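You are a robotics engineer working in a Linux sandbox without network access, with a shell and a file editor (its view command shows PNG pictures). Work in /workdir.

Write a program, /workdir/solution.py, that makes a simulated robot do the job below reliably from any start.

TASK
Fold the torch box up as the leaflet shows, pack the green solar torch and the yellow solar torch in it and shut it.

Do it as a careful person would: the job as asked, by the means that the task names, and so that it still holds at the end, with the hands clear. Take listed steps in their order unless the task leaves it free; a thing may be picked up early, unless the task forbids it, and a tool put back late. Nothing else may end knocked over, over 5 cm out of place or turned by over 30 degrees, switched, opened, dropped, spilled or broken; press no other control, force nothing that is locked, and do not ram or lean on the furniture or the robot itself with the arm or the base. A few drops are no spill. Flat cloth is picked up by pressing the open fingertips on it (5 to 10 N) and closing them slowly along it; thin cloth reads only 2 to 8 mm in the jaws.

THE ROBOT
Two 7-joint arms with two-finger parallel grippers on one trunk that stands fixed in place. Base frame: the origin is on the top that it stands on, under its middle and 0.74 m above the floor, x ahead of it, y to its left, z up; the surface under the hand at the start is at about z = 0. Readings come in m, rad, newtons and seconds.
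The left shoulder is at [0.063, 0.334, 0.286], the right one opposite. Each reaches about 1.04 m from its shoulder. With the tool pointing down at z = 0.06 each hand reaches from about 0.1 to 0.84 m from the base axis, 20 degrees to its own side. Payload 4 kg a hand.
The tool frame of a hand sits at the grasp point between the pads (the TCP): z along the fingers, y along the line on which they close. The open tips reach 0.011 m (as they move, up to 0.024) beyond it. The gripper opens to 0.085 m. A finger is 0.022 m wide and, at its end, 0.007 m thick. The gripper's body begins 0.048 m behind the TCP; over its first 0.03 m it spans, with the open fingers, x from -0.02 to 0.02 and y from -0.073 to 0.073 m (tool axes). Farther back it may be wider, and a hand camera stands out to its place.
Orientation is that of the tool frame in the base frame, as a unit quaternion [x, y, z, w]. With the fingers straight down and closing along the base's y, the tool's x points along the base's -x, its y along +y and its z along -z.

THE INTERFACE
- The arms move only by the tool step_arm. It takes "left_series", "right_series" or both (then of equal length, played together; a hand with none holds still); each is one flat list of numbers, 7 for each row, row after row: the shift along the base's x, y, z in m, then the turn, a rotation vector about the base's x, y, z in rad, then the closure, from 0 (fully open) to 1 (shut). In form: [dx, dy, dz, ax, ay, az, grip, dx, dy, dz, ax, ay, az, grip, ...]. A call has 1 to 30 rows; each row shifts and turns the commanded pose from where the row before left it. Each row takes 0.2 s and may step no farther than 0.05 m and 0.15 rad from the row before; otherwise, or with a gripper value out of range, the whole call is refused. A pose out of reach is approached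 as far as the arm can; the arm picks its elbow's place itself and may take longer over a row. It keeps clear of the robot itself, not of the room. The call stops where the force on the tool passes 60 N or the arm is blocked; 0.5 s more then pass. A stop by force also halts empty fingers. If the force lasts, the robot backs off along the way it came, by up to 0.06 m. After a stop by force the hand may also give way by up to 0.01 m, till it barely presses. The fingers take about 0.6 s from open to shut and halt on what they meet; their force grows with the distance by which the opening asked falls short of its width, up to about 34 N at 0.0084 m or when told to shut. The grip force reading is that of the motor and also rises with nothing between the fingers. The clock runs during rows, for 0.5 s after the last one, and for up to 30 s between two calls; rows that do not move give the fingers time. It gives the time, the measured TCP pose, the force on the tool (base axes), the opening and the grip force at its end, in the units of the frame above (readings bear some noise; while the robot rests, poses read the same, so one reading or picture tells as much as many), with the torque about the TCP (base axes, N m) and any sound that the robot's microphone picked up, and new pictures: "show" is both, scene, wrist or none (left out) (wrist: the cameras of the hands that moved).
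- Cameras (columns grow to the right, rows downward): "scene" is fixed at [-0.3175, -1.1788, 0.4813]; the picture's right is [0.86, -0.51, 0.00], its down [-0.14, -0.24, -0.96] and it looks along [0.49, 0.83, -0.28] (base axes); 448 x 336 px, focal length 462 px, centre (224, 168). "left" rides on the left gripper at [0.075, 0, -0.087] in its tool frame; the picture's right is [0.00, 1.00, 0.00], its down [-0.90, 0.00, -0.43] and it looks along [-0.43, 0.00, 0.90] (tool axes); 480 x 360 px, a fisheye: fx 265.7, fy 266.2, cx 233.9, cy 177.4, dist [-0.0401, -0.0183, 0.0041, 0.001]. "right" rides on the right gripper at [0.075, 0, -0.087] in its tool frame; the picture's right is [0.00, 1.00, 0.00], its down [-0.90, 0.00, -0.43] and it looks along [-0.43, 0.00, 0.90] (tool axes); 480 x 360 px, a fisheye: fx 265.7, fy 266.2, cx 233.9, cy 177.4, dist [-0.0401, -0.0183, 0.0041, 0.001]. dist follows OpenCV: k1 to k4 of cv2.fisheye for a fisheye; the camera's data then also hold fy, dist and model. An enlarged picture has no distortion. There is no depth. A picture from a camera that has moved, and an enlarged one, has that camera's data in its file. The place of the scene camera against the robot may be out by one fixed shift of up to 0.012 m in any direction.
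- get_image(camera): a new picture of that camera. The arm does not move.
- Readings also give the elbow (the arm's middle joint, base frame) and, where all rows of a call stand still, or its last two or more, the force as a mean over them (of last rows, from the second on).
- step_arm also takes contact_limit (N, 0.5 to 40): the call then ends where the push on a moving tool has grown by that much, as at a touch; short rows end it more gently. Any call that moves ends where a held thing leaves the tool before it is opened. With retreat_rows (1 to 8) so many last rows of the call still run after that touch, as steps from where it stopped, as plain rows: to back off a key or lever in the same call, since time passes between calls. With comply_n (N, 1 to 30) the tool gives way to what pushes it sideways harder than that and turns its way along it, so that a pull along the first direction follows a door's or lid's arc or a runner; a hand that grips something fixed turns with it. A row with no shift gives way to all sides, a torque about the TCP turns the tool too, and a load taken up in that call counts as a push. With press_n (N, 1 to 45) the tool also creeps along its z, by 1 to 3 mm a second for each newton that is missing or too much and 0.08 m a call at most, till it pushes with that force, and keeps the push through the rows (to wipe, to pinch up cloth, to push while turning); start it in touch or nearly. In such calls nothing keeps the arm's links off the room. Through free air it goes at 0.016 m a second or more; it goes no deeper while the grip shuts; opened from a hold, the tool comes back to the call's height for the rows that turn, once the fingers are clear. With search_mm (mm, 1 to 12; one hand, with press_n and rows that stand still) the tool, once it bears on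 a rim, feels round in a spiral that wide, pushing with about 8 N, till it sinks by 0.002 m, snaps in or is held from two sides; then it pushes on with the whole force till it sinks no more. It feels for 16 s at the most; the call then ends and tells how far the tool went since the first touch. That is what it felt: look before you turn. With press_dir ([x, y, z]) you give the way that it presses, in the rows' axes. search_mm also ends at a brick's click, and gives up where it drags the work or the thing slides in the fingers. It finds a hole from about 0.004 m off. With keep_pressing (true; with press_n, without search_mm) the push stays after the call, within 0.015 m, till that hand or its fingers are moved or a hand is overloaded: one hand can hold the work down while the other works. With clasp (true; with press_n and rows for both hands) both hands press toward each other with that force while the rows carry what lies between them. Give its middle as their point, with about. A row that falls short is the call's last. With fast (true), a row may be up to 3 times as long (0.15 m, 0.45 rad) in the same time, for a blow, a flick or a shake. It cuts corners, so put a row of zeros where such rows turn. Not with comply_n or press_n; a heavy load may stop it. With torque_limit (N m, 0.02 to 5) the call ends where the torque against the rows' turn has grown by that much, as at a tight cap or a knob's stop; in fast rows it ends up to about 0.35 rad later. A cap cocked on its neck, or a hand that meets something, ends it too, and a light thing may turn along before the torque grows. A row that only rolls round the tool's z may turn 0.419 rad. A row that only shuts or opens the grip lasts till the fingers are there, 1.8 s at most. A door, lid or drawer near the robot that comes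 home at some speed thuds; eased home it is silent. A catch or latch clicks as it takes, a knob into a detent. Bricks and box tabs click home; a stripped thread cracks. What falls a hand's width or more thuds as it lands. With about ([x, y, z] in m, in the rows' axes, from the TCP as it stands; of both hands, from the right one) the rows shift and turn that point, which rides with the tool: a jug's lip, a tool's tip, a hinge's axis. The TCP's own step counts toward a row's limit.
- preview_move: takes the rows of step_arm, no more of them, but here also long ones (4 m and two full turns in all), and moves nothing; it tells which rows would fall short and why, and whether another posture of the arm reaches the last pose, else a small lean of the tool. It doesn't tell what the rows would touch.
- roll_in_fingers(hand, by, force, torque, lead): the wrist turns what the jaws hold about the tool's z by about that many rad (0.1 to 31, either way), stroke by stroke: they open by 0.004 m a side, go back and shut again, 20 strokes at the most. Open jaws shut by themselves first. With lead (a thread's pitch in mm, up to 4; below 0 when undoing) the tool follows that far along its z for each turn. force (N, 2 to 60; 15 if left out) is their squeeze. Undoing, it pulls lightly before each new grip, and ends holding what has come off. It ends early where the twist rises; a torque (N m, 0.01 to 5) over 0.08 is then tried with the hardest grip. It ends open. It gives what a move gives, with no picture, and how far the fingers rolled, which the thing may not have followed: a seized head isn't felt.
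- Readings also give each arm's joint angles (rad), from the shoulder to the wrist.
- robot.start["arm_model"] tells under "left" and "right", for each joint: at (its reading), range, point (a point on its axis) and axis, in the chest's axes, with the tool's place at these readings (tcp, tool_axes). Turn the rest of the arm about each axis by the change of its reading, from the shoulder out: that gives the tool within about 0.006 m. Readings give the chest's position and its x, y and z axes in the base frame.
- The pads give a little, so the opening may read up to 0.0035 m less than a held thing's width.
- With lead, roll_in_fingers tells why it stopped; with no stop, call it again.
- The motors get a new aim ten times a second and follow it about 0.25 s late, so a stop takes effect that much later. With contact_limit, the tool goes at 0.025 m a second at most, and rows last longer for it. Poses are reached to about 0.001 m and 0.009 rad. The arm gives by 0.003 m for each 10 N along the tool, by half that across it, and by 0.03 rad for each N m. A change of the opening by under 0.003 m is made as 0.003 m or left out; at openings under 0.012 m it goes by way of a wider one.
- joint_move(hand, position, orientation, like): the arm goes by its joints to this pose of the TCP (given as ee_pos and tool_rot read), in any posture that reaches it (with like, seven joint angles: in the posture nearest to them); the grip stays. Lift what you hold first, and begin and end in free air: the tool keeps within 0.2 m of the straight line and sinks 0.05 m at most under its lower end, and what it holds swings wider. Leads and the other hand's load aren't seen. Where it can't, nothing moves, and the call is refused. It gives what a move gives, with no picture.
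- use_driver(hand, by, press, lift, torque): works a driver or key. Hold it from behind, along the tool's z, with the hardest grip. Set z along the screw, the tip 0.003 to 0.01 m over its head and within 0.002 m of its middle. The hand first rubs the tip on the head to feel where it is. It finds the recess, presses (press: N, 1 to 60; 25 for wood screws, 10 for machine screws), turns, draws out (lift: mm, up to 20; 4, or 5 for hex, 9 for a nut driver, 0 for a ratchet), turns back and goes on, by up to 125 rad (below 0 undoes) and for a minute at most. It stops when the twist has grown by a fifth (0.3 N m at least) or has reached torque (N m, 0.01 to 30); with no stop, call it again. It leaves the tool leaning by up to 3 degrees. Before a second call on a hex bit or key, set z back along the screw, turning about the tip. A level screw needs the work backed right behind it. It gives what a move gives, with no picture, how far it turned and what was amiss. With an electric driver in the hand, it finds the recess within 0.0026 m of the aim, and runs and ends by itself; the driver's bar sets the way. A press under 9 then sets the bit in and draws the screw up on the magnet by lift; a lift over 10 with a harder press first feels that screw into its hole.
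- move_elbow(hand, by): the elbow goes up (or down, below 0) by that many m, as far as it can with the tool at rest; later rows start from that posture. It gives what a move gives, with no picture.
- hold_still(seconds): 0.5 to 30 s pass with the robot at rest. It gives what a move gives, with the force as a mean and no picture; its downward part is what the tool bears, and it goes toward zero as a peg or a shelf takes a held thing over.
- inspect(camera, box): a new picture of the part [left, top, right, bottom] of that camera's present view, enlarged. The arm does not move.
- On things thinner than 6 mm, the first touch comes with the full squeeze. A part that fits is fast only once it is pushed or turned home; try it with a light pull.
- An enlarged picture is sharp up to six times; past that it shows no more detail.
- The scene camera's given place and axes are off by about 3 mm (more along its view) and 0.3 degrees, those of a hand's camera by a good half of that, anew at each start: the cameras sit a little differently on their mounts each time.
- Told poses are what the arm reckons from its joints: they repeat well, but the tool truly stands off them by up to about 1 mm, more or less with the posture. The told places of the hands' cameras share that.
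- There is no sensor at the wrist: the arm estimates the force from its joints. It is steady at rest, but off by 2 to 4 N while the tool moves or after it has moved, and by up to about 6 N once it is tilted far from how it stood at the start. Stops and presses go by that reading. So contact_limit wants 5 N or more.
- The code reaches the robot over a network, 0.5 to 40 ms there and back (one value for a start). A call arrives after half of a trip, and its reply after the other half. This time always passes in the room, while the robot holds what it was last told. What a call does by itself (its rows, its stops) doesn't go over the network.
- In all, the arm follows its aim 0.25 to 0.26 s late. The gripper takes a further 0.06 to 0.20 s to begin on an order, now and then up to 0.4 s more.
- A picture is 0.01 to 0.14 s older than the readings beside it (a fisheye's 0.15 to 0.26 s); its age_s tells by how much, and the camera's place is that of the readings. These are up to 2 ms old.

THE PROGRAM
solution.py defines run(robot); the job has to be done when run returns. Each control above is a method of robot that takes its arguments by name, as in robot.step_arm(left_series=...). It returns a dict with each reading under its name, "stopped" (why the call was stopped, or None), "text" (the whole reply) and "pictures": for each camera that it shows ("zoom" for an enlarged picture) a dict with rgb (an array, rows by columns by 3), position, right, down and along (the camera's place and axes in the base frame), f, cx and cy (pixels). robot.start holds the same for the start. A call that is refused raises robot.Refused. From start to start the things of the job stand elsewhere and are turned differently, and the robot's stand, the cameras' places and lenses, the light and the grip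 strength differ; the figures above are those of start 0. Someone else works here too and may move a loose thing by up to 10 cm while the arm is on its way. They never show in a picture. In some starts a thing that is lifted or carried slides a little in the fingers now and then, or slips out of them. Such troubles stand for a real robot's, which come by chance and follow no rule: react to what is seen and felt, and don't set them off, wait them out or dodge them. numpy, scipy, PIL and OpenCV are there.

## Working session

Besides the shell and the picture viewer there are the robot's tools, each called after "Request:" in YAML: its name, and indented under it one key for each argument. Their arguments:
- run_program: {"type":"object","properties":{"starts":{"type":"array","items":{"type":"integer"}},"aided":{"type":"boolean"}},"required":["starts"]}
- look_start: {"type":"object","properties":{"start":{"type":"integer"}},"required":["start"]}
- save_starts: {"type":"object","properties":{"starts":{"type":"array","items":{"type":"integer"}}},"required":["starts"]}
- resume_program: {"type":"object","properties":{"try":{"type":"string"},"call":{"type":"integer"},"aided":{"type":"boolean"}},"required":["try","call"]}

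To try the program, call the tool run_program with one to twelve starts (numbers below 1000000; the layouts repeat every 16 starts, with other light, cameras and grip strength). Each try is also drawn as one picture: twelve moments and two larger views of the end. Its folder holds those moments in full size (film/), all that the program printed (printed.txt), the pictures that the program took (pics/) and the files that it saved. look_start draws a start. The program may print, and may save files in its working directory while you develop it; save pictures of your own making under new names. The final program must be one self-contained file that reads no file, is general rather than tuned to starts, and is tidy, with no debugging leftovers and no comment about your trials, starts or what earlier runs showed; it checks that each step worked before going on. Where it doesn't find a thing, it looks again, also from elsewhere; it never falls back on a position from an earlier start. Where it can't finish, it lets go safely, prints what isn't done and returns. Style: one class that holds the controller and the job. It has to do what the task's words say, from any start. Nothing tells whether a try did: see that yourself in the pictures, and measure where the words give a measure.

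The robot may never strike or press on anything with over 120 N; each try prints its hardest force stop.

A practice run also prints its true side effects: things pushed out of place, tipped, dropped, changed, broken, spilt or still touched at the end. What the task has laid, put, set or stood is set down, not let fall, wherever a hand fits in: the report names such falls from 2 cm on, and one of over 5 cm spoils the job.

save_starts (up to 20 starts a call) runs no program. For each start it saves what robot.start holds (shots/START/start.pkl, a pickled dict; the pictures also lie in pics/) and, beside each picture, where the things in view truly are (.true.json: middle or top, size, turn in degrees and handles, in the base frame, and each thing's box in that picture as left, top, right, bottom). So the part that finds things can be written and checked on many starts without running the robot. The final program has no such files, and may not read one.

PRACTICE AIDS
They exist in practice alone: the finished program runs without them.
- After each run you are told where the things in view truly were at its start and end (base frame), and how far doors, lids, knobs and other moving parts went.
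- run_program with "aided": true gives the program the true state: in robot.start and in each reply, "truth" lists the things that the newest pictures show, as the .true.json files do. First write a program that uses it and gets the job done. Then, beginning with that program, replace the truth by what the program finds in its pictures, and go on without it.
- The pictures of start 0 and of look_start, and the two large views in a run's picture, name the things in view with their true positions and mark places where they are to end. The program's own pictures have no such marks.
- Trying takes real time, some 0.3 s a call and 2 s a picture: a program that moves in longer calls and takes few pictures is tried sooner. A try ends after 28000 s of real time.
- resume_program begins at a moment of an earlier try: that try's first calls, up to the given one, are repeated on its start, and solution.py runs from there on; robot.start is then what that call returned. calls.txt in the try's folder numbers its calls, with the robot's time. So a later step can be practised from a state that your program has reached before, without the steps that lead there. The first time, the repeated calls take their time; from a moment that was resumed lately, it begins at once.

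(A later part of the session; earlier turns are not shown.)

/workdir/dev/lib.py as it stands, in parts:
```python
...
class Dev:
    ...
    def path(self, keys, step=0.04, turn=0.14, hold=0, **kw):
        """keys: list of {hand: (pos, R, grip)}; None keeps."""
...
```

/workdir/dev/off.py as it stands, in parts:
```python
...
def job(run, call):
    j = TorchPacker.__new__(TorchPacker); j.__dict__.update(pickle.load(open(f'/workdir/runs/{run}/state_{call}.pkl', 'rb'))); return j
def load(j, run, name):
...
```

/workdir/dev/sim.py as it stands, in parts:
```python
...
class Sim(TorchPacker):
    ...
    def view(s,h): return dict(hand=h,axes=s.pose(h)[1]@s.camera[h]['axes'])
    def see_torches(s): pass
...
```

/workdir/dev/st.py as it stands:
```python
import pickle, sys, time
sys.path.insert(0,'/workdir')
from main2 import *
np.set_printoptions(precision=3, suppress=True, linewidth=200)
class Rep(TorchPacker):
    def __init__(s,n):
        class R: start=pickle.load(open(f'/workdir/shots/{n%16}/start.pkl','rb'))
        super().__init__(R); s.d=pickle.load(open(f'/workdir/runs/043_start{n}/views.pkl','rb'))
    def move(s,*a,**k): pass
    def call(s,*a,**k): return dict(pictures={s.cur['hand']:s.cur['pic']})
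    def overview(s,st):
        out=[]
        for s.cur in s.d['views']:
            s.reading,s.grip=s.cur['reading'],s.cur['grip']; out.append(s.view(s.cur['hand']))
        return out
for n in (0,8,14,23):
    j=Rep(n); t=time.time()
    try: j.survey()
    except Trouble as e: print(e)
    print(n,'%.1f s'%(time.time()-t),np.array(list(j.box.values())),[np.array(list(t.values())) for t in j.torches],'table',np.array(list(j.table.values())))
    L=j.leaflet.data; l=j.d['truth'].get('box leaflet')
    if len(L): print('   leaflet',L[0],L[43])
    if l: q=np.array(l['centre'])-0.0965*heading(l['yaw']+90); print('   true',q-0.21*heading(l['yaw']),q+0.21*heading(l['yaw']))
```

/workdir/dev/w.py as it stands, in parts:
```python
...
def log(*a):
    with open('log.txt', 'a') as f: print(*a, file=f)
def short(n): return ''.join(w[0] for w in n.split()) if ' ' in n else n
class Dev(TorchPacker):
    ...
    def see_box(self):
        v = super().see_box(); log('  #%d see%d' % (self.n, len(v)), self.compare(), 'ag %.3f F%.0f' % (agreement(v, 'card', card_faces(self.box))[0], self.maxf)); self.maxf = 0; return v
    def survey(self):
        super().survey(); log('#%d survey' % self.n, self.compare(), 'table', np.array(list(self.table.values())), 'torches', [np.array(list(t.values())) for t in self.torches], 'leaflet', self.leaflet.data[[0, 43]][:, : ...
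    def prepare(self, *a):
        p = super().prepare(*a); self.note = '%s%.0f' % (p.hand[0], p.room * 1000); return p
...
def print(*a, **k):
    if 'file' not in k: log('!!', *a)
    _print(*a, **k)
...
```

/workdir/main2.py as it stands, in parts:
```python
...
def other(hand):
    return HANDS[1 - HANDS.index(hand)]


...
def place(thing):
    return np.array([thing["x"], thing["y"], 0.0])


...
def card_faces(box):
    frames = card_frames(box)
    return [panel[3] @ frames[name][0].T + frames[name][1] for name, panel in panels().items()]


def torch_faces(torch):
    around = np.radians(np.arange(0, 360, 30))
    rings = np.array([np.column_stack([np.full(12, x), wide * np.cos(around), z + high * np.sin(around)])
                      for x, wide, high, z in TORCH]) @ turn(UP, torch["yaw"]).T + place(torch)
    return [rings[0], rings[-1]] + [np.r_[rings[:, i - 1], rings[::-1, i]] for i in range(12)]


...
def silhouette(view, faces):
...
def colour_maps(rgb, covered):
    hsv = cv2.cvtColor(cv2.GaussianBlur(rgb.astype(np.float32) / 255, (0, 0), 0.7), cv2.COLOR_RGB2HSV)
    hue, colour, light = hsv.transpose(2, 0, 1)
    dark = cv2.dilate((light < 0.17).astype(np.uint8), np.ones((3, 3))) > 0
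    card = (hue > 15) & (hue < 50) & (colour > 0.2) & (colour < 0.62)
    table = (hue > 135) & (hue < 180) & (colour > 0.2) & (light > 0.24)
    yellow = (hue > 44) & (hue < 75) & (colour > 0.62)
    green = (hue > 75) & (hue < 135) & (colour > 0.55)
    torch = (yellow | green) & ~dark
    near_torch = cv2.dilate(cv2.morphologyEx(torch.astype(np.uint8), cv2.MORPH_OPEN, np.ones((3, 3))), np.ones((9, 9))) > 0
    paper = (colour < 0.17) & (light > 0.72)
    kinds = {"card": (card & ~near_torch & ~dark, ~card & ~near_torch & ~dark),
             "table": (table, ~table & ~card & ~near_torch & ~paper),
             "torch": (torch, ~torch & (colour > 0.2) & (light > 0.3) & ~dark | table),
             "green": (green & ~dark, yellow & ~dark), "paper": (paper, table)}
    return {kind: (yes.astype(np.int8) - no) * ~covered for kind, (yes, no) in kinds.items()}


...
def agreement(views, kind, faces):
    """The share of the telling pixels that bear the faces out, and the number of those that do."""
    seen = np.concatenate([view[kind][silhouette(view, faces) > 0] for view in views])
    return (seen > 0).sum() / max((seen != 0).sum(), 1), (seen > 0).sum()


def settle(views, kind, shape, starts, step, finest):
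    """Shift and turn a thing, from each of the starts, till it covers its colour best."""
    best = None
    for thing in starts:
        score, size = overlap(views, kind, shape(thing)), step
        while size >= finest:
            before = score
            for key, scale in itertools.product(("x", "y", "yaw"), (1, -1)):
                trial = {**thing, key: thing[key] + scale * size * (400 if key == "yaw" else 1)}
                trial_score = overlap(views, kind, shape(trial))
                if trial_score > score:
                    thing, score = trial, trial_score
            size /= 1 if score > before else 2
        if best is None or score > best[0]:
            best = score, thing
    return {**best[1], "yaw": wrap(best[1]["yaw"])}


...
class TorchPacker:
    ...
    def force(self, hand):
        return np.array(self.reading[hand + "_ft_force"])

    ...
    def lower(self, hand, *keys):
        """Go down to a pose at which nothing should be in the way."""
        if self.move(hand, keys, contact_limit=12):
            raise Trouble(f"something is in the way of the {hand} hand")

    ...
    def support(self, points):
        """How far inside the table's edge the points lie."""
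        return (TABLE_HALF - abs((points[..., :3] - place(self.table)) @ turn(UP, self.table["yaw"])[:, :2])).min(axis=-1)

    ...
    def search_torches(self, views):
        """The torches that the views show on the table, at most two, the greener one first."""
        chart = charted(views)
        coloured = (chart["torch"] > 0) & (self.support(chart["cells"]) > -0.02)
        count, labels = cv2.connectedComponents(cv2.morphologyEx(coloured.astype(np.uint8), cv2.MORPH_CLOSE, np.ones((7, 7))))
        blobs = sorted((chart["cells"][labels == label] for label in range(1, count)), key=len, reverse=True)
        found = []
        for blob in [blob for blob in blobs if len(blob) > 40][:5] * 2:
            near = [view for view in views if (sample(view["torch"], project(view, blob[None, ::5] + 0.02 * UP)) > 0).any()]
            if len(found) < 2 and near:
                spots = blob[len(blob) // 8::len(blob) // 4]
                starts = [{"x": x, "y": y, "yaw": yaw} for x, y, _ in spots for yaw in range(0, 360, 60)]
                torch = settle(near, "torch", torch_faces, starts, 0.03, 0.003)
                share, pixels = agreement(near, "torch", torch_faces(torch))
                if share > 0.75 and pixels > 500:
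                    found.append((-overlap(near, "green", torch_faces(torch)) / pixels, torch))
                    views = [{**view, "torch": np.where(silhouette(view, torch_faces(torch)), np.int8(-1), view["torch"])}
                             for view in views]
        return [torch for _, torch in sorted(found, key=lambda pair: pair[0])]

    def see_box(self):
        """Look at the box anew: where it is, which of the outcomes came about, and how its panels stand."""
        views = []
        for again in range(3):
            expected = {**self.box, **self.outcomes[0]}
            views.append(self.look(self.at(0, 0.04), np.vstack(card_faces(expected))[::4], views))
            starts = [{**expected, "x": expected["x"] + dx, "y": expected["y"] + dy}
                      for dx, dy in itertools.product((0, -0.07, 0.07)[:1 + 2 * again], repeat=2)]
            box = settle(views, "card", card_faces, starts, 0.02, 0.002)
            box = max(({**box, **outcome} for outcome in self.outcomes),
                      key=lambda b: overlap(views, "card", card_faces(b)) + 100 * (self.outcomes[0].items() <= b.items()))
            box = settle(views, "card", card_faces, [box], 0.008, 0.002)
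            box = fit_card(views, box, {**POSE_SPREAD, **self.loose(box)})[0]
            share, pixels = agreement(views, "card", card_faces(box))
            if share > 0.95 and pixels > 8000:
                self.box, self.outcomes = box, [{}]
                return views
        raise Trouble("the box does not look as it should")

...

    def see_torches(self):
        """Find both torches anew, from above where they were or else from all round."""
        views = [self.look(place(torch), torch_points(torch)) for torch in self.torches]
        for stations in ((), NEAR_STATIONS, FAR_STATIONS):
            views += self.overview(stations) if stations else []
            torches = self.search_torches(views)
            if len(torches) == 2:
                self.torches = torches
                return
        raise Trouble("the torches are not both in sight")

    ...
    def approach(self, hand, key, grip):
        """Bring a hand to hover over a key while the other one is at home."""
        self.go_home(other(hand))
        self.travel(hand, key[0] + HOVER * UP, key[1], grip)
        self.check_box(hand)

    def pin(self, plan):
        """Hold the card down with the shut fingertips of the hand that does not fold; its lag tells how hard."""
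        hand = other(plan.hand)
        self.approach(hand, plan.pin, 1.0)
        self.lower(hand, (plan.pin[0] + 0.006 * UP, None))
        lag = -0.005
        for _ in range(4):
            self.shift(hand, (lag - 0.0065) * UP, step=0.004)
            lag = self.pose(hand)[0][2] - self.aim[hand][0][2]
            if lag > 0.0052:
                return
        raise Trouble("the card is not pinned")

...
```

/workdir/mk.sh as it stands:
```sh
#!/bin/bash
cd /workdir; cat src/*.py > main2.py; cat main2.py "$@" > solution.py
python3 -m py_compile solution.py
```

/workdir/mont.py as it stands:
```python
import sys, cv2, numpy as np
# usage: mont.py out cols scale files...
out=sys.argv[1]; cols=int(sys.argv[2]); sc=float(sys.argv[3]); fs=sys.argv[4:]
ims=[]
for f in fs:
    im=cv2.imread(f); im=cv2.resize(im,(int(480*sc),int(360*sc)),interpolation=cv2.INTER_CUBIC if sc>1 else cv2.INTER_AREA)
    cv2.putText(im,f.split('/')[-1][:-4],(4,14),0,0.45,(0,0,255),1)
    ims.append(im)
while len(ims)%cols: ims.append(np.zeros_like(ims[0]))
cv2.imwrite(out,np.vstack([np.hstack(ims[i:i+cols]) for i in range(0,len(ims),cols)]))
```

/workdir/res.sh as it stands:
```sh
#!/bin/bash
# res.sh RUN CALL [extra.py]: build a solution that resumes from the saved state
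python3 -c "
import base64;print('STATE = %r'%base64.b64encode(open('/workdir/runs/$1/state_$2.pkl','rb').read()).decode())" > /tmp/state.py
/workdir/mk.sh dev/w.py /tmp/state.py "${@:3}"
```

View /workdir/a.png

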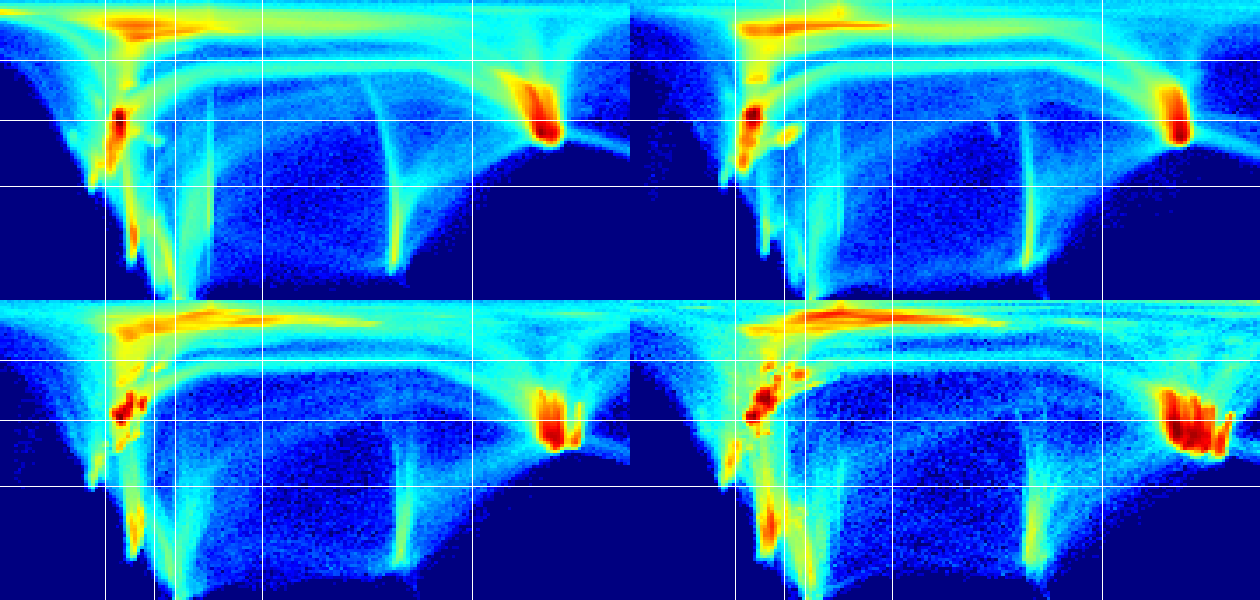

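```bash
cd /workdir; python3 - <<'EOF'
def sub(path, old, new):
    s = open(path).read(); assert s.count(old) == 1, (path, old, s.count(old)); open(path, 'w').write(s.replace(old, new))
A, B, C, D, E = (f'src/{n}.py' for n in ('a_head', 'b_motion', 'c_look', 'd_plan', 'e_steps'))
sub(A, '''    yellow = (hue > 44) & (hue < 75) & (colour > 0.62)
    green = (hue > 75) & (hue < 135) & (colour > 0.55)
''', '''    yellow = (hue > 44) & (hue < 75) & (colour > np.where(hue > 53, 0.45, 0.62))
    green = (hue > 75) & (hue < 135) & (colour > 0.52)
''')
sub(A, '''"torch": (torch, ~torch & (colour > 0.2) & (light > 0.3) & ~dark | table),''', '''"torch": (torch, card & (hue < 46) & (light > 0.3) & ~dark | table),''')
sub(A, '''def settle(views''', '''def strays(views, faces):
    """How much card shows just outside the faces, as a share of what shows inside them."""
    masks = [silhouette(view, faces) for view in views]
    rings = [cv2.dilate(mask, np.ones((61, 61))) - cv2.dilate(mask, np.ones((7, 7))) for mask in masks]
    inside, outside = (sum(np.count_nonzero(view["card"][part > 0] > 0) for view, part in zip(views, parts)) for parts in (masks, rings))
    return outside / max(inside, 1)


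def settle(views''')
sub('dev/w.py', """'ag %.3f F%.0f' % (agreement(v, 'card', card_faces(self.box))[0], self.maxf))""", """'ag %.3f st %.3f F%.0f' % (agreement(v, 'card', card_faces(self.box))[0], strays(v, card_faces(self.box)), self.maxf))""")
sub('dev/w.py', """    def prepare(self, *a):""", """    def pin(self, plan):
        super().pin(plan); h = other(plan.hand); self.pinnote = 'pin %.0fN lean %.0f' % (self.force(h)[2], np.degrees(np.arccos(-plan.pin[1][2, 2])))
        if self.force(h)[2] < 11: log('   [%d]' % self.n, self.pinnote)
    def prepare(self, *a):""")
EOF
./mk.sh; cat > /tmp/t.py <<'EOF'
import sys; sys.path.insert(0,'/workdir/dev')
from off import *
j = job('044_start28', 349); V = [load(j, '044_start28', n) for n in ('418_right', '421_right')]
t=time.time(); T=j.search_torches(V); print(T, time.time()-t, [agreement(V,'torch',torch_faces(t)) for t in T])
EOF
export OMP_NUM_THREADS=1 OPENBLAS_NUM_THREADS=1; python3 /tmp/t.py; python3 dev/st.py; cat dev/sim.py
```

```text
[{'x': np.float64(0.2540000000000001), 'y': np.float64(-0.552), 'yaw': -150.0}, {'x': np.float64(0.28075000000000017), 'y': np.float64(-0.6612499999999999), 'yaw': 45.0}] 2.389702796936035 [(np.float64(0.9816247582205029), np.int64(5075)), (np.float64(0.9940707421795134), np.int64(4862))]
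0 9.2 s [ 0.174 -0.158 10.58 ] [array([  0.264,   0.234, -22.5  ]), array([ 0.26 , -0.456, 18.   ])] table [ 0.292 -0.15   0.   ]
   leaflet [0.379 0.122 0.   ] [ 0.416 -0.296  0.   ]
   true [0.378 0.122 0.133] [ 0.414 -0.297  0.133]
8 6.5 s [ -0.001   0.175 171.981] [array([   0.044,   -0.22 , -169.5  ]), array([  0.044,   0.491, 139.5  ])] table [-0.14   0.094  0.   ]
   leaflet [-0.25   0.012  0.   ] [-0.249  0.431  0.   ]
14 7.5 s [ 0.096 -0.157 -0.187] [array([ 0.235,  0.357, 16.5  ]), array([  0.268,  -0.433, -34.5  ])] table [ 0.28 -0.05  0.  ]
   leaflet [0.41  0.186 0.   ] [ 0.351 -0.23   0.   ]
   true [0.409 0.188 0.133] [ 0.35  -0.228  0.133]
23 6.6 s [   0.096   -0.154 -177.438] [array([  0.185,  -0.618, 151.5  ]), array([   0.027,    0.17 , -174.   ])] table [-0.04  -0.202  0.   ]
   leaflet [-0.075 -0.478  0.   ] [-0.163 -0.068  0.   ]
"""kinematic dry run of the whole job: python3 dev/sim.py 0 1 2 ..."""
import pickle, sys, time
sys.path.insert(0,'/workdir')
import main2 as M
from main2 import *
np.set_printoptions(precision=3, suppress=True, linewidth=200)
M.settle=lambda views,kind,shape,starts,*a: dict(starts[0])
M.agreement=lambda *a:(1,1e5); M.overlap=lambda *a:0; M.fit_card=lambda v,b,*a:(b,None)
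W=pickle.load(open('/workdir/dev/worlds.pkl','rb'))
class Sim(TorchPacker):
    verbose=0
    def __init__(s,n,change=None):
        class R: start=pickle.load(open(f'/workdir/shots/{n}/start.pkl','rb'))
        super().__init__(R); s.reading=dict(s.reading); w=pickle.loads(pickle.dumps(W[n])); s.log=[]; s.t=0; s.low=1; s.n=n
        for h in HANDS:
            p=R.start['pictures'][h]; pos,ax=s.pose(h)
            s.camera[h]=dict(position=(p['position']-pos)@ax,axes=ax.T@np.column_stack([p['right'],p['down'],p['along']]),centre=np.array([p['cx'],p['cy']]),focal=np.array([p['f'],p['fy']]),dist=list(p['dist']))
            s.put(h,*s.home(h)); s.aim[h]=s.pose(h); s.grip[h]=1.0
        s.box,s.torches=w['box'],w['torches']
        if w['leaflet']: s.leaflet=cKDTree(covering(leaflet_faces(w['leaflet']),12)); s.table=dict(x=0.29,y={0:-0.147,14:-0.048}.get(n,-0.08),yaw=0)
        else: s.table=dict(x=w['x'][1]+0.008-0.349,y=s.box['y']-0.06,yaw=0)
        if not w['leaflet']: s.leaflet=cKDTree(covering(leaflet_faces(dict(x=s.table['x']-0.09,y=s.table['y']-0.03,yaw=90)),12))
        if change: change(s)
    def put(s,h,p,a,g):
        s.reading.update({h+'_ee_pos':p,h+'_tool_rot':Rotation.from_matrix(a).as_quat(),h+'_grip_width':max((1-g)*OPENING,0.04*isinstance(s.holding[h],tuple)),h+'_elbow':s.posture(h,p,a)[0],h+'_ft_force':[0,0,15],h+'_joint angles':[0]*7})
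    def call(s,name,**a):
        if name=='step_arm':
            for h in HANDS:
                for r in np.reshape(a.get(h+'_series',[]),(-1,7)):
                    assert np.linalg.norm(r[:3])<=0.05 and np.linalg.norm(r[3:6])<=0.15
                    p,ax=s.pose(h); k=(p+r[:3],Rotation.from_rotvec(r[3:6]).as_matrix()@ax,r[6]); s.put(h,*k); s.t+=0.2
                    f,sl=s.shape(h,[k]); s.low=min(s.low,sl[0],gap(f[0],s.standing(other(h))))
            s.t+=0.5
        return dict(stopped=None,text='')
    def view(s,h): return dict(hand=h,axes=s.pose(h)[1]@s.camera[h]['axes'])
    def see_torches(s): pass
    def pry_up(s,h,approach,lift,release):
        s.travel(h,approach[0][0]+0.01*UP,*approach[0][1:]); s.move(h,approach+lift+release); return np.zeros(3)
    def drag(s,plan): super().drag(plan); s.log.append('DRAG(%.3f,%.3f,%.0f)'%(s.box['x'],s.box['y'],wrap(s.box['yaw'])))
    def carry(s,t,plan,fl): super().carry(t,plan,fl); s.log.append('%s%s(%.2f,%.2f)l%d'%('PACK' if fl else 'PARK',plan.hand[0],t['x'],t['y'],plan.stroke[1]))
    def prepare(s,*a):
        p=super().prepare(*a); s.log.append('%s%.0f'%(p.hand[0].upper(),p.room*1000)); return p
    def go(s):
        t=time.time()
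        try:
            for st in s.steps():
                t0=time.time(); s.low=1
                st[2]() 
                if s.low<0.003: s.log.append('LOW%.0f'%(s.low*1000))
                if time.time()-t0>15: s.log.append('[%.0fs]'%(time.time()-t0))
        except Trouble as e: s.log.append('TROUBLE %s: %s'%(st[0],e))
        print(s.n,' '.join(s.log),'| sim %.0f s cpu %.0f s'%(s.t,time.time()-t),flush=True)
if __name__=='__main__':
    for n in sys.argv[1:]: Sim(int(n)).go()
```

```bash
cd /workdir; python3 - <<'EOF'
s=open('dev/sim.py').read()
s=s.replace("    def see_torches(s): pass\n","    def see_torches(s): pass\n    def pin(s,plan): h=other(plan.hand); s.approach(h,plan.pin,1.0); s.lower(h,plan.pin[:2])\n").replace("M.overlap=lambda *a:0;","M.overlap=M.strays=lambda *a:0;")
open('dev/sim.py','w').write(s)
EOF
export OMP_NUM_THREADS=1 OPENBLAS_NUM_THREADS=1; (python3 dev/sim.py 0 3 14 7 > /tmp/s1 2>&1 &  python3 dev/sim.py 12 4 2 1 > /tmp/s2 2>&1; wait); cat /tmp/s1 /tmp/s2; ./res.sh 044_start16 452
```

```text
0 R29 PARKl(0.54,0.26)l15 DRAG(0.255,0.060,0) R30 L20 R12 R17 DRAG(0.255,0.030,0) L30 DRAG(0.255,0.090,0) R22 DRAG(0.230,-0.055,0) R20 [15s] L19 R30 L19 PACKl(0.23,-0.07)l0 PACKr(0.23,-0.01)l15 L30 | sim 656 s cpu 43 s
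3 PARKr(0.32,-0.46)l30 R30 PARKr(0.54,0.18)l0 DRAG(0.255,0.060,0) R30 L30 R12 R30 DRAG(0.270,0.060,0) L24 R23 L30 L30 DRAG(0.245,-0.115,0) R30 L17 PACKl(0.24,-0.13)l0 PACKr(0.24,-0.07)l0 L30 | sim 630 s cpu 30 s
14 PARKr(0.32,-0.44)l15 L28 PARKl(0.50,0.42)l30 DRAG(0.225,0.060,0) R29 L30 DRAG(0.225,0.030,0) R30 R24 DRAG(0.240,0.030,0) L23 DRAG(0.255,0.090,0) R22 L30 L30 DRAG(0.230,-0.115,0) R28 L19 PACKl(0.23,-0.13)l0 PACKr(0.23,-0.07)l0 L30 | sim 684 s cpu 37 s
7 L26 DRAG(0.270,-0.060,-180) L29 R30 L19 L30 R24 L23 R30 R30 DRAG(0.245,0.115,-180) L30 R17 PACKr(0.24,0.13)l0 PACKr(0.24,0.07)l0 R30 | sim 574 s cpu 16 s
12 L30 L23 R29 DRAG(0.270,-0.060,-180) L19 L30 R24 PARKl(0.32,0.36)l-15 L23 R30 R30 DRAG(0.245,0.115,-180) L30 R17 PACKr(0.24,0.13)l0 PACKl(0.24,0.07)l0 R30 | sim 595 s cpu 16 s
4 L26 PARKl(0.02,0.62)l0 DRAG(0.270,-0.060,-180) L30 R30 L19 L30 R24 L23 R30 R30 DRAG(0.245,0.115,-180) L30 R17 PACKl(0.24,0.13)l0 PACKl(0.24,0.07)l-15 R30 | sim 594 s cpu 23 s
2 PARKr(0.16,-0.64)l-15 R30 PARKr(0.18,-0.74)l0 DRAG(0.270,-0.060,-180) L30 R30 L19 L30 R24 L23 R30 R30 DRAG(0.245,0.115,-180) L30 R17 PACKr(0.24,0.13)l0 PACKr(0.24,0.07)l0 R30 | sim 639 s cpu 25 s
1 PARKr(0.30,-0.64)l0 R30 DRAG(0.270,-0.060,-180) L30 R30 L19 L30 R24 L23 R30 R30 DRAG(0.245,0.115,-180) L30 R17 PACKr(0.24,0.13)l0 PACKr(0.24,0.07)l0 R30 | sim 599 s cpu 21 s
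```

Request:
resume_program:
  try: "044_start16"
  call: 452
  aided: true

```text
start 16: the program ran to its end; ended at 1481 s after 137 calls; force stops 0; side effects: none; picture: runs/049_start16/film.png
truly, at the start (base frame, m): torch box middle [0.174, -0.157, 0.001], turned 10.0 degrees; green solar torch middle [0.265, 0.233, 0.024], turned -113.0 degrees; torch box inside top [0.174, -0.156, 0.002], turned 10.0 degrees; yellow solar torch middle [0.262, -0.456, 0.024], turned -72.0 degrees; box leaflet middle [0.492, -0.079, 0.133], turned -85.0 degrees; torch box right side middle [0.309, -0.132, 0.001], turned to -0.0 degrees (shut 90.0, open 0.0); torch box right back ear middle [0.288, -0.025, 0.001], turned to 0.0 degrees (shut 90.0, open 0.0); torch box right front ear middle [0.328, -0.24, 0.001], turned to -0.0 degrees (shut 90.0, open 0.0); torch box right lid wing middle [0.256, 0.093, 0.001], turned to 0.0 degrees (shut 90.0, open 0.0)
truly, at the end (base frame, m): mirror cone middle [0.313, 0.6, 0.009], turned -90.0 degrees; lantern globe middle [0.313, 0.72, 0.03], turned -90.0 degrees; solar lid middle [0.183, 0.6, 0.005], turned -90.0 degrees; lantern foot middle [0.263, 0.86, 0.02], turned -90.0 degrees
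truly, parts that move: torch box right side turns from 90 (shut) to 0 (open) degrees: -0 at the start, -0 to 157.2 on the way, 89.9 at the end; torch box right back ear turns from 90 (shut) to 0 (open) degrees: 0 at the start, -56.4 to 149.3 on the way, 89.5 at the end; torch box right front ear turns from 90 (shut) to 0 (open) degrees: -0 at the start, -56.5 to 150 on the way, 89.6 at the end; torch box right lid wing turns from 90 (shut) to 0 (open) degrees: 0 at the start, 0 to 156.7 on the way, 89.9 at the end; torch box inner wall turns from 90 (shut) to 0 (open) degrees: -0 at the start, -0.6 to 97.9 on the way, 93.1 at the end; torch box back wall turns from 90 (shut) to 0 (open) degrees: -0 at the start, -0.5 to 90.4 on the way, 88.2 at the end; torch box front wall turns from 90 (shut) to 0 (open) degrees: -0 at the start, -0.1 to 90.4 on the way, 89.6 at the end; torch box wall top turns from 90 (shut) to 0 (open) degrees: -0 at the start, -1 to 100.6 on the way, 86.3 at the end
While trying to pack the second torch: the torch is not where it was.
The box is folded, packed and shut.
```

```bash
cd /workdir; cat $(ls -d runs/* | tail -1)/log.txt | cut -c1-220
```

```text
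   [467] heard: click, click
  #476 see1 (0.245,-0.113,0.5) err(-0.4,1.6,0.5) tilt 0 wt=90/88 iw=90/91 flap=53/None ag 0.982 st 0.014 F17
452-476 roll the front wall into its slots: r30 tries 1 t=1190
  #506 see1 (0.243,-0.114,0.8) err(-0.9,-0.1,-0.2) tilt 0 wt=90/86 iw=90/93 bw=32/34 lid=8/6 flap=55/56 rw=89/90 rbe=87/88 lw=93/93 lbe=87/86 ag 0.987 st 0.014 F25
476-506 raise the back wall: l19 tries 1 t=1271
  #516 grasp left w=42.0 [0.54  0.271 0.029] local err [-3.   0.8  0. ]
  #526 see1 (0.244,-0.117,0.8) err(-0.1,-1.8,-0.2) tilt 0 ag 0.972 st 0.018 F4
506-526 pack the first torch:  tries 1 t=1321
!! While trying to pack the second torch: the torch is not where it was.
  #540 see1 (0.244,-0.114,0.9) err(0.0,0.6,-0.1) tilt 0 rs=91/90 ag 0.974 st 0.028 F3
  #556 grasp right w=42.0 [ 0.248 -0.461  0.029] local err [-0.6 -0.4  0. ]
   [561] stop: stopped in row 3 (right hand): the force on the tool changed by as much as was asked; the commanded pose now l
  #567 see1 (0.244,-0.115,0.9) err(0.1,0.3,-0.1) tilt 0 flap=53/56 ag 0.961 st 0.031 F4
526-567 pack the second torch:  tries 2 t=1409
  #585 see1 (0.244,-0.115,0.8) err(-0.2,-0.3,-0.2) tilt 0 bw=88/88 lid=89/92 flap=88/88 rbe=87/90 lbe=87/90 ag 0.955 st 0.025 F3
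567-585 shut the lid: l30 tries 1 t=1470
!! The box is folded, packed and shut.
```

View /workdir/runs/049_start16/film.png

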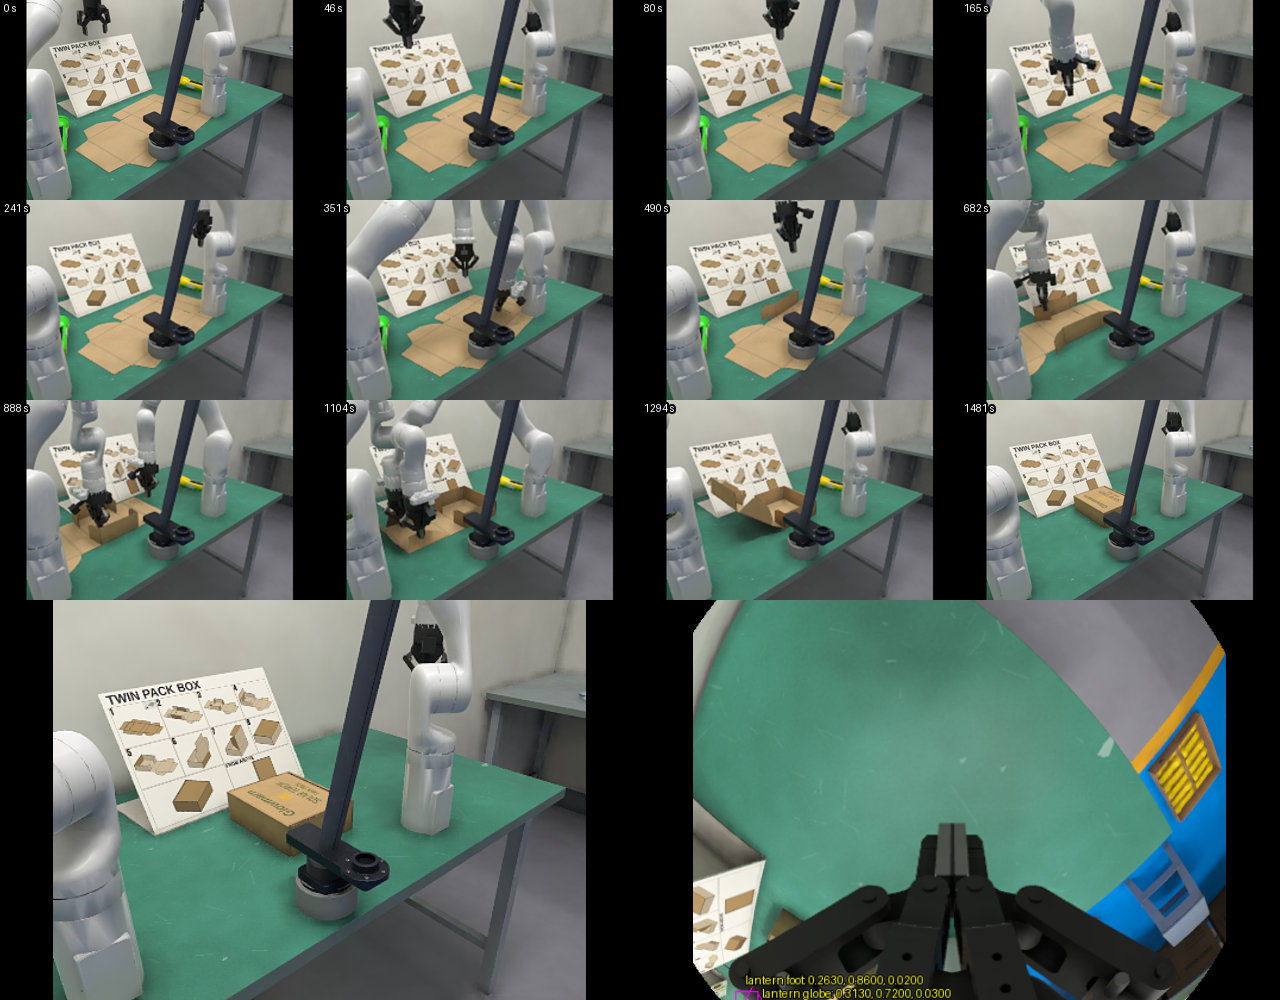

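```bash
cd /workdir; ls runs/049_start16/pics/*.png | xargs -n1 basename | tr '\n' ' '; python3 mont.py a.png 4 0.7 $(ls runs/049_start16/pics/*_[lr]*.png | tail -12)
```

```text
506_right.png 515_left.png 531_right.png 536_right.png 562_right.png 570_left.png 583_left.png 590_right.png 597_right.png 602_right.png 607_right.png 612_right.png 625_right.png 632_left.png 644_left.png 
```

View /workdir/a.png

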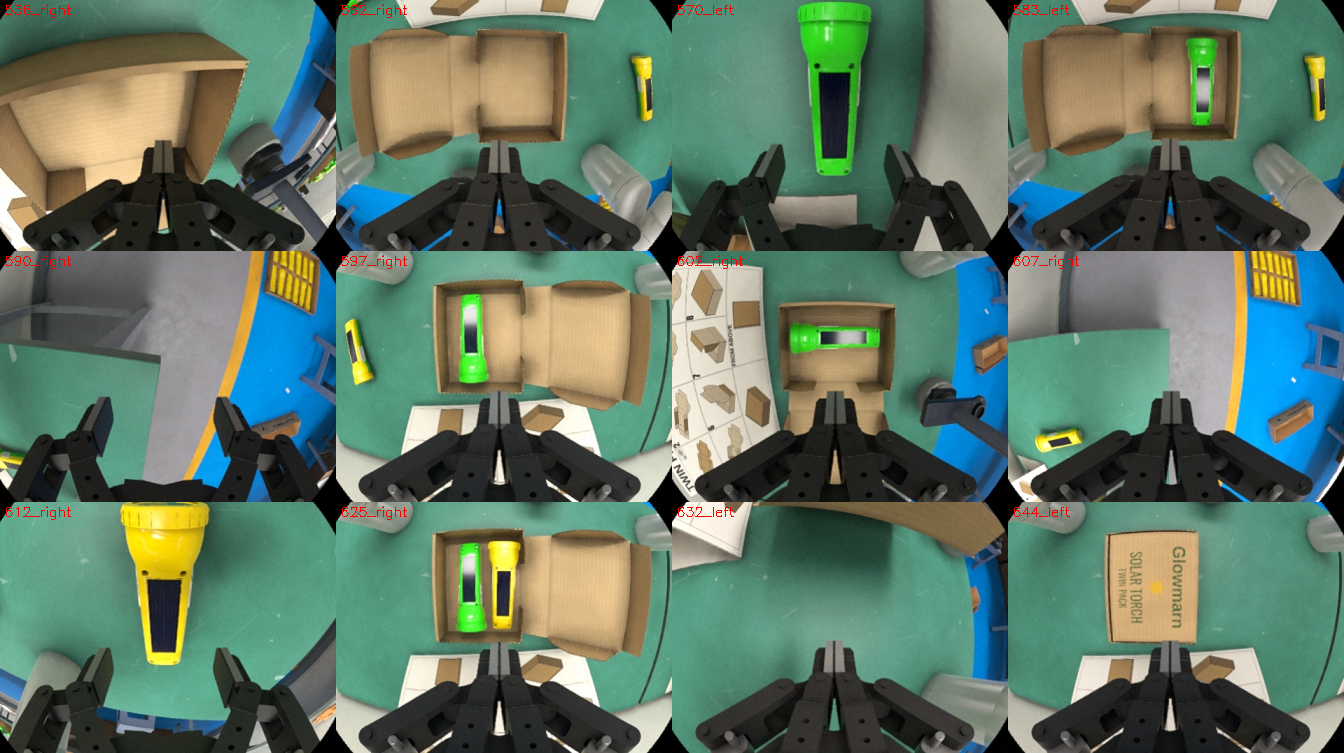

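```bash
cd /workdir; cat > dev/ed.py <<'EOF'
def sub(path, old, new):
    s = open(path).read(); assert s.count(old) == 1, (path, old, s.count(old)); open(path, 'w').write(s.replace(old, new))
def cut(path, a, b, new=''):
    s = open(path).read(); i = s.index(a); j = s.index(b, i); open(path, 'w').write(s[:i] + new + s[j:])
A, B, C, D, E = (f'/workdir/src/{n}.py' for n in ('a_head', 'b_motion', 'c_look', 'd_plan', 'e_steps'))
EOF
PYTHONPATH=dev python3 - <<'EOF'
from ed import *
cut(A, 'def strays', 'def settle')
sub('dev/w.py', "'ag %.3f st %.3f F%.0f' % (agreement(v, 'card', card_faces(self.box))[0], strays(v, card_faces(self.box)), self.maxf))", "'ag %.3f F%.0f' % (agreement(v, 'card', card_faces(self.box))[0], self.maxf))")
sub(C, 'self.support(chart["cells"]) > -0.02)', 'self.support(chart["cells"]) > 0.005)')
sub(C, 'if share > 0.75 and pixels > 500:', 'if share > 0.85 and pixels > 500 and self.support(place(torch)) > 0.01:')
sub(C, 'share > 0.95 and pixels > 8000', 'share > 0.92 and pixels > 8000')
sub('dev/w.py', "    def pin(self, plan):", "    def see_torches(self):\n        super().see_torches(); log('  #%d torches' % self.n, [np.array([t['x'], t['y'], t['yaw']]) for t in self.torches])\n    def pin(self, plan):")
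EOF
./mk.sh dev/w.py; cat > lg.sh <<'EOF'
#!/bin/bash
# lg.sh PREFIX: condensed logs (steps that needed retries, troubles, stops, the end)
for d in /workdir/runs/$1*; do echo "== $(basename $d)"; python3 - $d/log.txt <<'PY'
import sys,re
L=open(sys.argv[1]).read().split('\n'); buf=[]; short=[]
for l in L:
    m=re.match(r'(\d+)-(\d+) (.*): (\S*) ?tries (\d+) t=(\d+)',l)
    if l.startswith('#') and 'survey' in l: print(l[:200]); continue
    if not m: buf.append(l); continue
    F=max([int(x) for b in buf for x in re.findall(r' F(\d+)',b)]+[0])
    err=max([max(abs(float(x)) for x in e) for b in buf for e in re.findall(r'err\((\S+?),(\S+?),(\S+?)\)',b)]+[0])
    odd=int(m[5])>1 or F>32 or err>4 or any('!!' in b or 'thud' in b or 'passed' in b or 'see2' in b or 'see3' in b for b in buf) or 'shut' in m[3]
    if odd:
        if short: print('  ok:',' '.join(short)); short=[]
        for b in buf: print(b[:170])
        print(l)
    else: short.append('%s:%s/F%d'%(m[1],m[4],F))
    buf=[]
if short: print('  ok:',' '.join(short))
for b in buf:
    if b: print(b[:170])
PY
done
EOF
chmod +x lg.sh
```

```text
(no output)
```

Request:
run_program:
  starts: [17,18,19,20]
  aided: true

```text
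start 17: the program ran to its end; ended at 1192 s after 489 calls; force stops 0; side effects: none; picture: runs/050_start17/film.png
truly, at the start (base frame, m): torch box middle [0.193, -0.121, 0.001], turned -166.0 degrees; green solar torch middle [0.118, -0.633, 0.024], turned 122.0 degrees; torch box inside top [0.194, -0.122, 0.002], turned -166.0 degrees; yellow solar torch middle [0.211, 0.136, 0.024], turned 68.0 degrees; torch box left side middle [0.326, -0.087, 0.001], turned to 0.0 degrees (shut 90.0, open 0.0); torch box left front ear middle [0.298, 0.019, 0.001], turned to -0.0 degrees (shut 90.0, open 0.0); torch box left back ear middle [0.352, -0.193, 0.001], turned to 0.0 degrees (shut 90.0, open 0.0); torch box lid flap middle [0.277, -0.445, 0.001], turned to -0.0 degrees (shut 90.0, open 0.0); torch box left lid wing middle [0.373, -0.313, 0.001], turned to 0.0 degrees (shut 90.0, open 0.0); torch box front wall middle [0.164, -0.009, 0.001], turned to -0.0 degrees (shut 90.0, open 0.0); torch box wall top middle [0.156, 0.025, 0.001], turned to -0.0 degrees (shut 90.0, open 0.0); torch box lid middle [0.25, -0.341, 0.001], turned to -0.0 degrees (shut 90.0, open 0.0); torch box inner wall middle [0.147, 0.059, 0.001], turned to -0.0 degrees (shut 90.0, open 0.0); torch box back wall middle [0.222, -0.233, 0.001], turned to -0.0 degrees (shut 90.0, open 0.0); torch box right lid wing middle [0.129, -0.376, 0.001], turned to 0.0 degrees (shut 90.0, open 0.0); torch box right side middle [0.061, -0.155, 0.001], turned to -0.0 degrees (shut 90.0, open 0.0)
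truly, at the end (base frame, m): torch box middle [0.246, 0.115, 0.001], turned -180.0 degrees; green solar torch middle [0.244, 0.133, 0.026], turned 89.0 degrees; torch box inside top [0.246, 0.114, 0.002], turned -180.0 degrees; yellow solar torch middle [0.248, 0.071, 0.026], turned -90.0 degrees; solar lid middle [0.117, -0.95, 0.005], turned 90.0 degrees
truly, parts that move: torch box left side turns from 90 (shut) to 0 (open) degrees: 0 at the start, 0 to 157.6 on the way, 89.3 at the end; torch box left front ear turns from 90 (shut) to 0 (open) degrees: -0 at the start, -57.8 to 149.4 on the way, 89.6 at the end; torch box left back ear turns from 90 (shut) to 0 (open) degrees: 0 at the start, -57.7 to 148.6 on the way, 89.5 at the end; torch box lid flap turns from 90 (shut) to 0 (open) degrees: -0 at the start, -0 to 96.7 on the way, 87.7 at the end; torch box left lid wing turns from 90 (shut) to 0 (open) degrees: 0 at the start, 0 to 157.3 on the way, 90.2 at the end; torch box front wall turns from 90 (shut) to 0 (open) degrees: -0 at the start, -0 to 90.4 on the way, 89.6 at the end; torch box wall top turns from 90 (shut) to 0 (open) degrees: -0 at the start, -1.1 to 100.6 on the way, 86.8 at the end; torch box lid turns from 90 (shut) to 0 (open) degrees: -0 at the start, -1.5 to 92.3 on the way, 92.3 at the end
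The box is folded, packed and shut.

start 18: the program ran to its end; ended at 1358 s after 533 calls; force stops 0; side effects: none; picture: runs/050_start18/film.png
truly, at the start (base frame, m): torch box middle [0.216, -0.157, 0.001], turned -179.0 degrees; green solar torch middle [0.159, -0.535, 0.024], turned 75.0 degrees; torch box inside top [0.216, -0.158, 0.002], turned -179.0 degrees; yellow solar torch middle [0.179, 0.191, 0.024], turned 73.0 degrees; torch box left front ear middle [0.351, -0.046, 0.001], turned to -0.0 degrees (shut 90.0, open 0.0); solar lid middle [0.117, -0.9, 0.005], turned 90.0 degrees; torch box left side middle [0.352, -0.155, 0.001], turned to -0.0 degrees (shut 90.0, open 0.0); torch box front wall middle [0.214, -0.042, 0.001], turned to -0.0 degrees (shut 90.0, open 0.0); torch box wall top middle [0.214, -0.007, 0.001], turned to -0.0 degrees (shut 90.0, open 0.0); torch box inner wall middle [0.213, 0.028, 0.001], turned to -0.0 degrees (shut 90.0, open 0.0); mirror cone middle [-0.013, -0.9, 0.009], turned 90.0 degrees; torch box left back ear middle [0.354, -0.264, 0.001], turned to 0.0 degrees (shut 90.0, open 0.0); torch box lid flap middle [0.221, -0.491, 0.001], turned to -0.0 degrees (shut 90.0, open 0.0); lantern globe middle [-0.013, -1.02, 0.03], turned 90.0 degrees; torch box back wall middle [0.217, -0.272, 0.001], turned to -0.0 degrees (shut 90.0, open 0.0); torch box right front ear middle [0.078, -0.05, 0.001], turned to -0.0 degrees (shut 90.0, open 0.0)
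truly, at the end (base frame, m): torch box middle [0.245, 0.105, 0.001], turned 179.0 degrees; green solar torch middle [0.244, 0.125, 0.026], turned 88.0 degrees; torch box inside top [0.245, 0.104, 0.002], turned 179.0 degrees; yellow solar torch middle [0.28, -0.515, 0.024], turned -1.0 degrees; solar lid middle [0.117, -0.9, 0.005], turned 90.0 degrees
truly, parts that move: torch box left front ear turns from 90 (shut) to 0 (open) degrees: -0 at the start, -60.4 to 147.6 on the way, 89.6 at the end; torch box left side turns from 90 (shut) to 0 (open) degrees: -0 at the start, -0 to 158.3 on the way, 89.7 at the end; torch box front wall turns from 90 (shut) to 0 (open) degrees: -0 at the start, -0 to 90.4 on the way, 89.7 at the end; torch box wall top turns from 90 (shut) to 0 (open) degrees: -0 at the start, -1.2 to 97.6 on the way, 79.8 at the end; torch box inner wall turns from 90 (shut) to 0 (open) degrees: -0 at the start, -0.8 to 108.4 on the way, 99.5 at the end; torch box left back ear turns from 90 (shut) to 0 (open) degrees: 0 at the start, -60.3 to 150 on the way, 88.6 at the end; torch box lid flap turns from 90 (shut) to 0 (open) degrees: -0 at the start, -0 to 96.2 on the way, 64.2 at the end; torch box back wall turns from 90 (shut) to 0 (open) degrees: -0 at the start, -0.6 to 90.4 on the way, 39.3 at the end
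While trying to shut the lid: the box does not look as it should.
While trying to shut the lid: the box does not look as it should.
While trying to shut the lid: the box does not look as it should.
While trying to shut the lid: the box does not look as it should.
While trying to shut the lid: the box does not look as it should.
Not done: the robot could not shut the lid, and the steps after that are left.

start 19: the program ran to its end; ended at 1021 s after 409 calls; force stops 0; side effects: none; picture: runs/050_start19/film.png
truly, at the start (base frame, m): torch box middle [0.167, -0.128, 0.001], turned 5.0 degrees; green solar torch middle [0.233, 0.312, 0.024], turned -80.0 degrees; torch box inside top [0.167, -0.127, 0.002], turned 5.0 degrees; yellow solar torch middle [0.245, -0.356, 0.024], turned -75.0 degrees; box leaflet middle [0.494, -0.157, 0.133], turned -97.0 degrees; torch box right back ear middle [0.295, -0.008, 0.001], turned to 0.0 degrees (shut 90.0, open 0.0); torch box right side middle [0.304, -0.117, 0.001], turned to -0.0 degrees (shut 90.0, open 0.0); torch box right front ear middle [0.312, -0.226, 0.001], turned to -0.0 degrees (shut 90.0, open 0.0); torch box right lid wing middle [0.275, 0.112, 0.001], turned to 0.0 degrees (shut 90.0, open 0.0); torch box inner wall middle [0.182, -0.313, 0.001], turned to -0.0 degrees (shut 90.0, open 0.0)
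truly, at the end (base frame, m): torch box middle [0.182, -0.031, 0.002], turned 147.0 degrees; green solar torch middle [0.52, 0.183, 0.024], turned 1.0 degrees; torch box inside top [0.181, -0.032, 0.003], turned 147.0 degrees; yellow solar torch middle [0.328, -0.459, 0.024], turned -90.0 degrees; mirror cone middle [0.313, 0.7, 0.009], turned -90.0 degrees; solar lid middle [0.183, 0.7, 0.005], turned -90.0 degrees; lantern globe middle [0.313, 0.82, 0.03], turned -90.0 degrees; lantern foot middle [0.263, 0.96, 0.02], turned -90.0 degrees; torch box left lid wing middle [0.163, -0.293, 0.001], turned to -0.2 degrees (shut 90.0, open 0.0)
truly, parts that move: torch box right back ear turns from 90 (shut) to 0 (open) degrees: 0 at the start, -50.7 to 150.1 on the way, 86.5 at the end; torch box right side turns from 90 (shut) to 0 (open) degrees: -0 at the start, -0 to 155.7 on the way, 89.9 at the end; torch box right front ear turns from 90 (shut) to 0 (open) degrees: -0 at the start, -50.8 to 150.2 on the way, 87.4 at the end; torch box right lid wing turns from 90 (shut) to 0 (open) degrees: 0 at the start, 0 to 1.4 on the way, 1.4 at the end; torch box inner wall turns from 90 (shut) to 0 (open) degrees: -0 at the start, -0.9 to 35.9 on the way, 12 at the end; torch box wall top turns from 90 (shut) to 0 (open) degrees: -0 at the start, -1 to 100.7 on the way, 15.3 at the end; torch box back wall turns from 90 (shut) to 0 (open) degrees: -0 at the start, -1.5 to 3.2 on the way, -1.5 at the end; torch box lid turns from 90 (shut) to 0 (open) degrees: 0 at the start, -0.1 to 3.2 on the way, 1.4 at the end
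While trying to roll the front wall into its slots: the right hand was stopped in row 30 (right hand): the held thing left the tool; the commanded pose is now the measured one.
While trying to roll the front wall into its slots: the right hand was stopped in row 10 (right hand): the held thing left the tool; the commanded pose is now the measured one.
While trying to roll the front wall into its slots: the box does not look as it should.
While trying to roll the front wall into its slots: the box does not look as it should.
Not done: the robot could not roll the front wall into its slots, and the steps after that are left.

start 20: the program ran to its end; ended at 1189 s after 487 calls; force stops 0; side effects: none; picture: runs/050_start20/film.png
truly, at the start (base frame, m): torch box middle [0.114, 0.154, 0.001], turned 173.0 degrees; green solar torch middle [0.236, -0.257, 0.024], turned 97.0 degrees; torch box inside top [0.114, 0.153, 0.002], turned 173.0 degrees; yellow solar torch middle [0.209, 0.522, 0.024], turned 64.0 degrees; torch box left back ear middle [0.236, 0.029, 0.001], turned to 0.0 degrees (shut 90.0, open 0.0); torch box left side middle [0.25, 0.137, 0.001], turned to 0.0 degrees (shut 90.0, open 0.0); torch box left lid wing middle [0.211, -0.091, 0.001], turned to 0.0 degrees (shut 90.0, open 0.0); torch box left front ear middle [0.263, 0.245, 0.001], turned to -0.0 degrees (shut 90.0, open 0.0); torch box back wall middle [0.1, 0.039, 0.001], turned to -0.0 degrees (shut 90.0, open 0.0); torch box lid middle [0.087, -0.071, 0.001], turned to 0.0 degrees (shut 90.0, open 0.0)
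truly, at the end (base frame, m): torch box middle [0.244, 0.116, 0.001], turned 180.0 degrees; green solar torch middle [0.242, 0.134, 0.026], turned 90.0 degrees; torch box inside top [0.244, 0.115, 0.002], turned 180.0 degrees; yellow solar torch middle [0.249, 0.072, 0.026], turned -90.0 degrees; solar lid middle [0.117, -0.6, 0.005], turned 90.0 degrees; mirror cone middle [-0.013, -0.6, 0.009], turned 90.0 degrees; lantern globe middle [-0.013, -0.72, 0.03], turned 90.0 degrees; lantern foot middle [0.037, -0.86, 0.02], turned 90.0 degrees
truly, parts that move: torch box left back ear turns from 90 (shut) to 0 (open) degrees: 0 at the start, -54.8 to 148.5 on the way, 89.5 at the end; torch box left side turns from 90 (shut) to 0 (open) degrees: 0 at the start, 0 to 156.8 on the way, 89.6 at the end; torch box left lid wing turns from 90 (shut) to 0 (open) degrees: 0 at the start, 0 to 156.4 on the way, 89.9 at the end; torch box left front ear turns from 90 (shut) to 0 (open) degrees: -0 at the start, -54.8 to 149.4 on the way, 89.6 at the end; torch box back wall turns from 90 (shut) to 0 (open) degrees: -0 at the start, -0.6 to 90.4 on the way, 88.2 at the end; torch box lid turns from 90 (shut) to 0 (open) degrees: 0 at the start, -1.4 to 92.3 on the way, 92.3 at the end; torch box inner wall turns from 90 (shut) to 0 (open) degrees: -0 at the start, -0.6 to 107.3 on the way, 95.2 at the end; torch box wall top turns from 90 (shut) to 0 (open) degrees: -0 at the start, -1 to 101.4 on the way, 84.1 at the end
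The box is folded, packed and shut.
```

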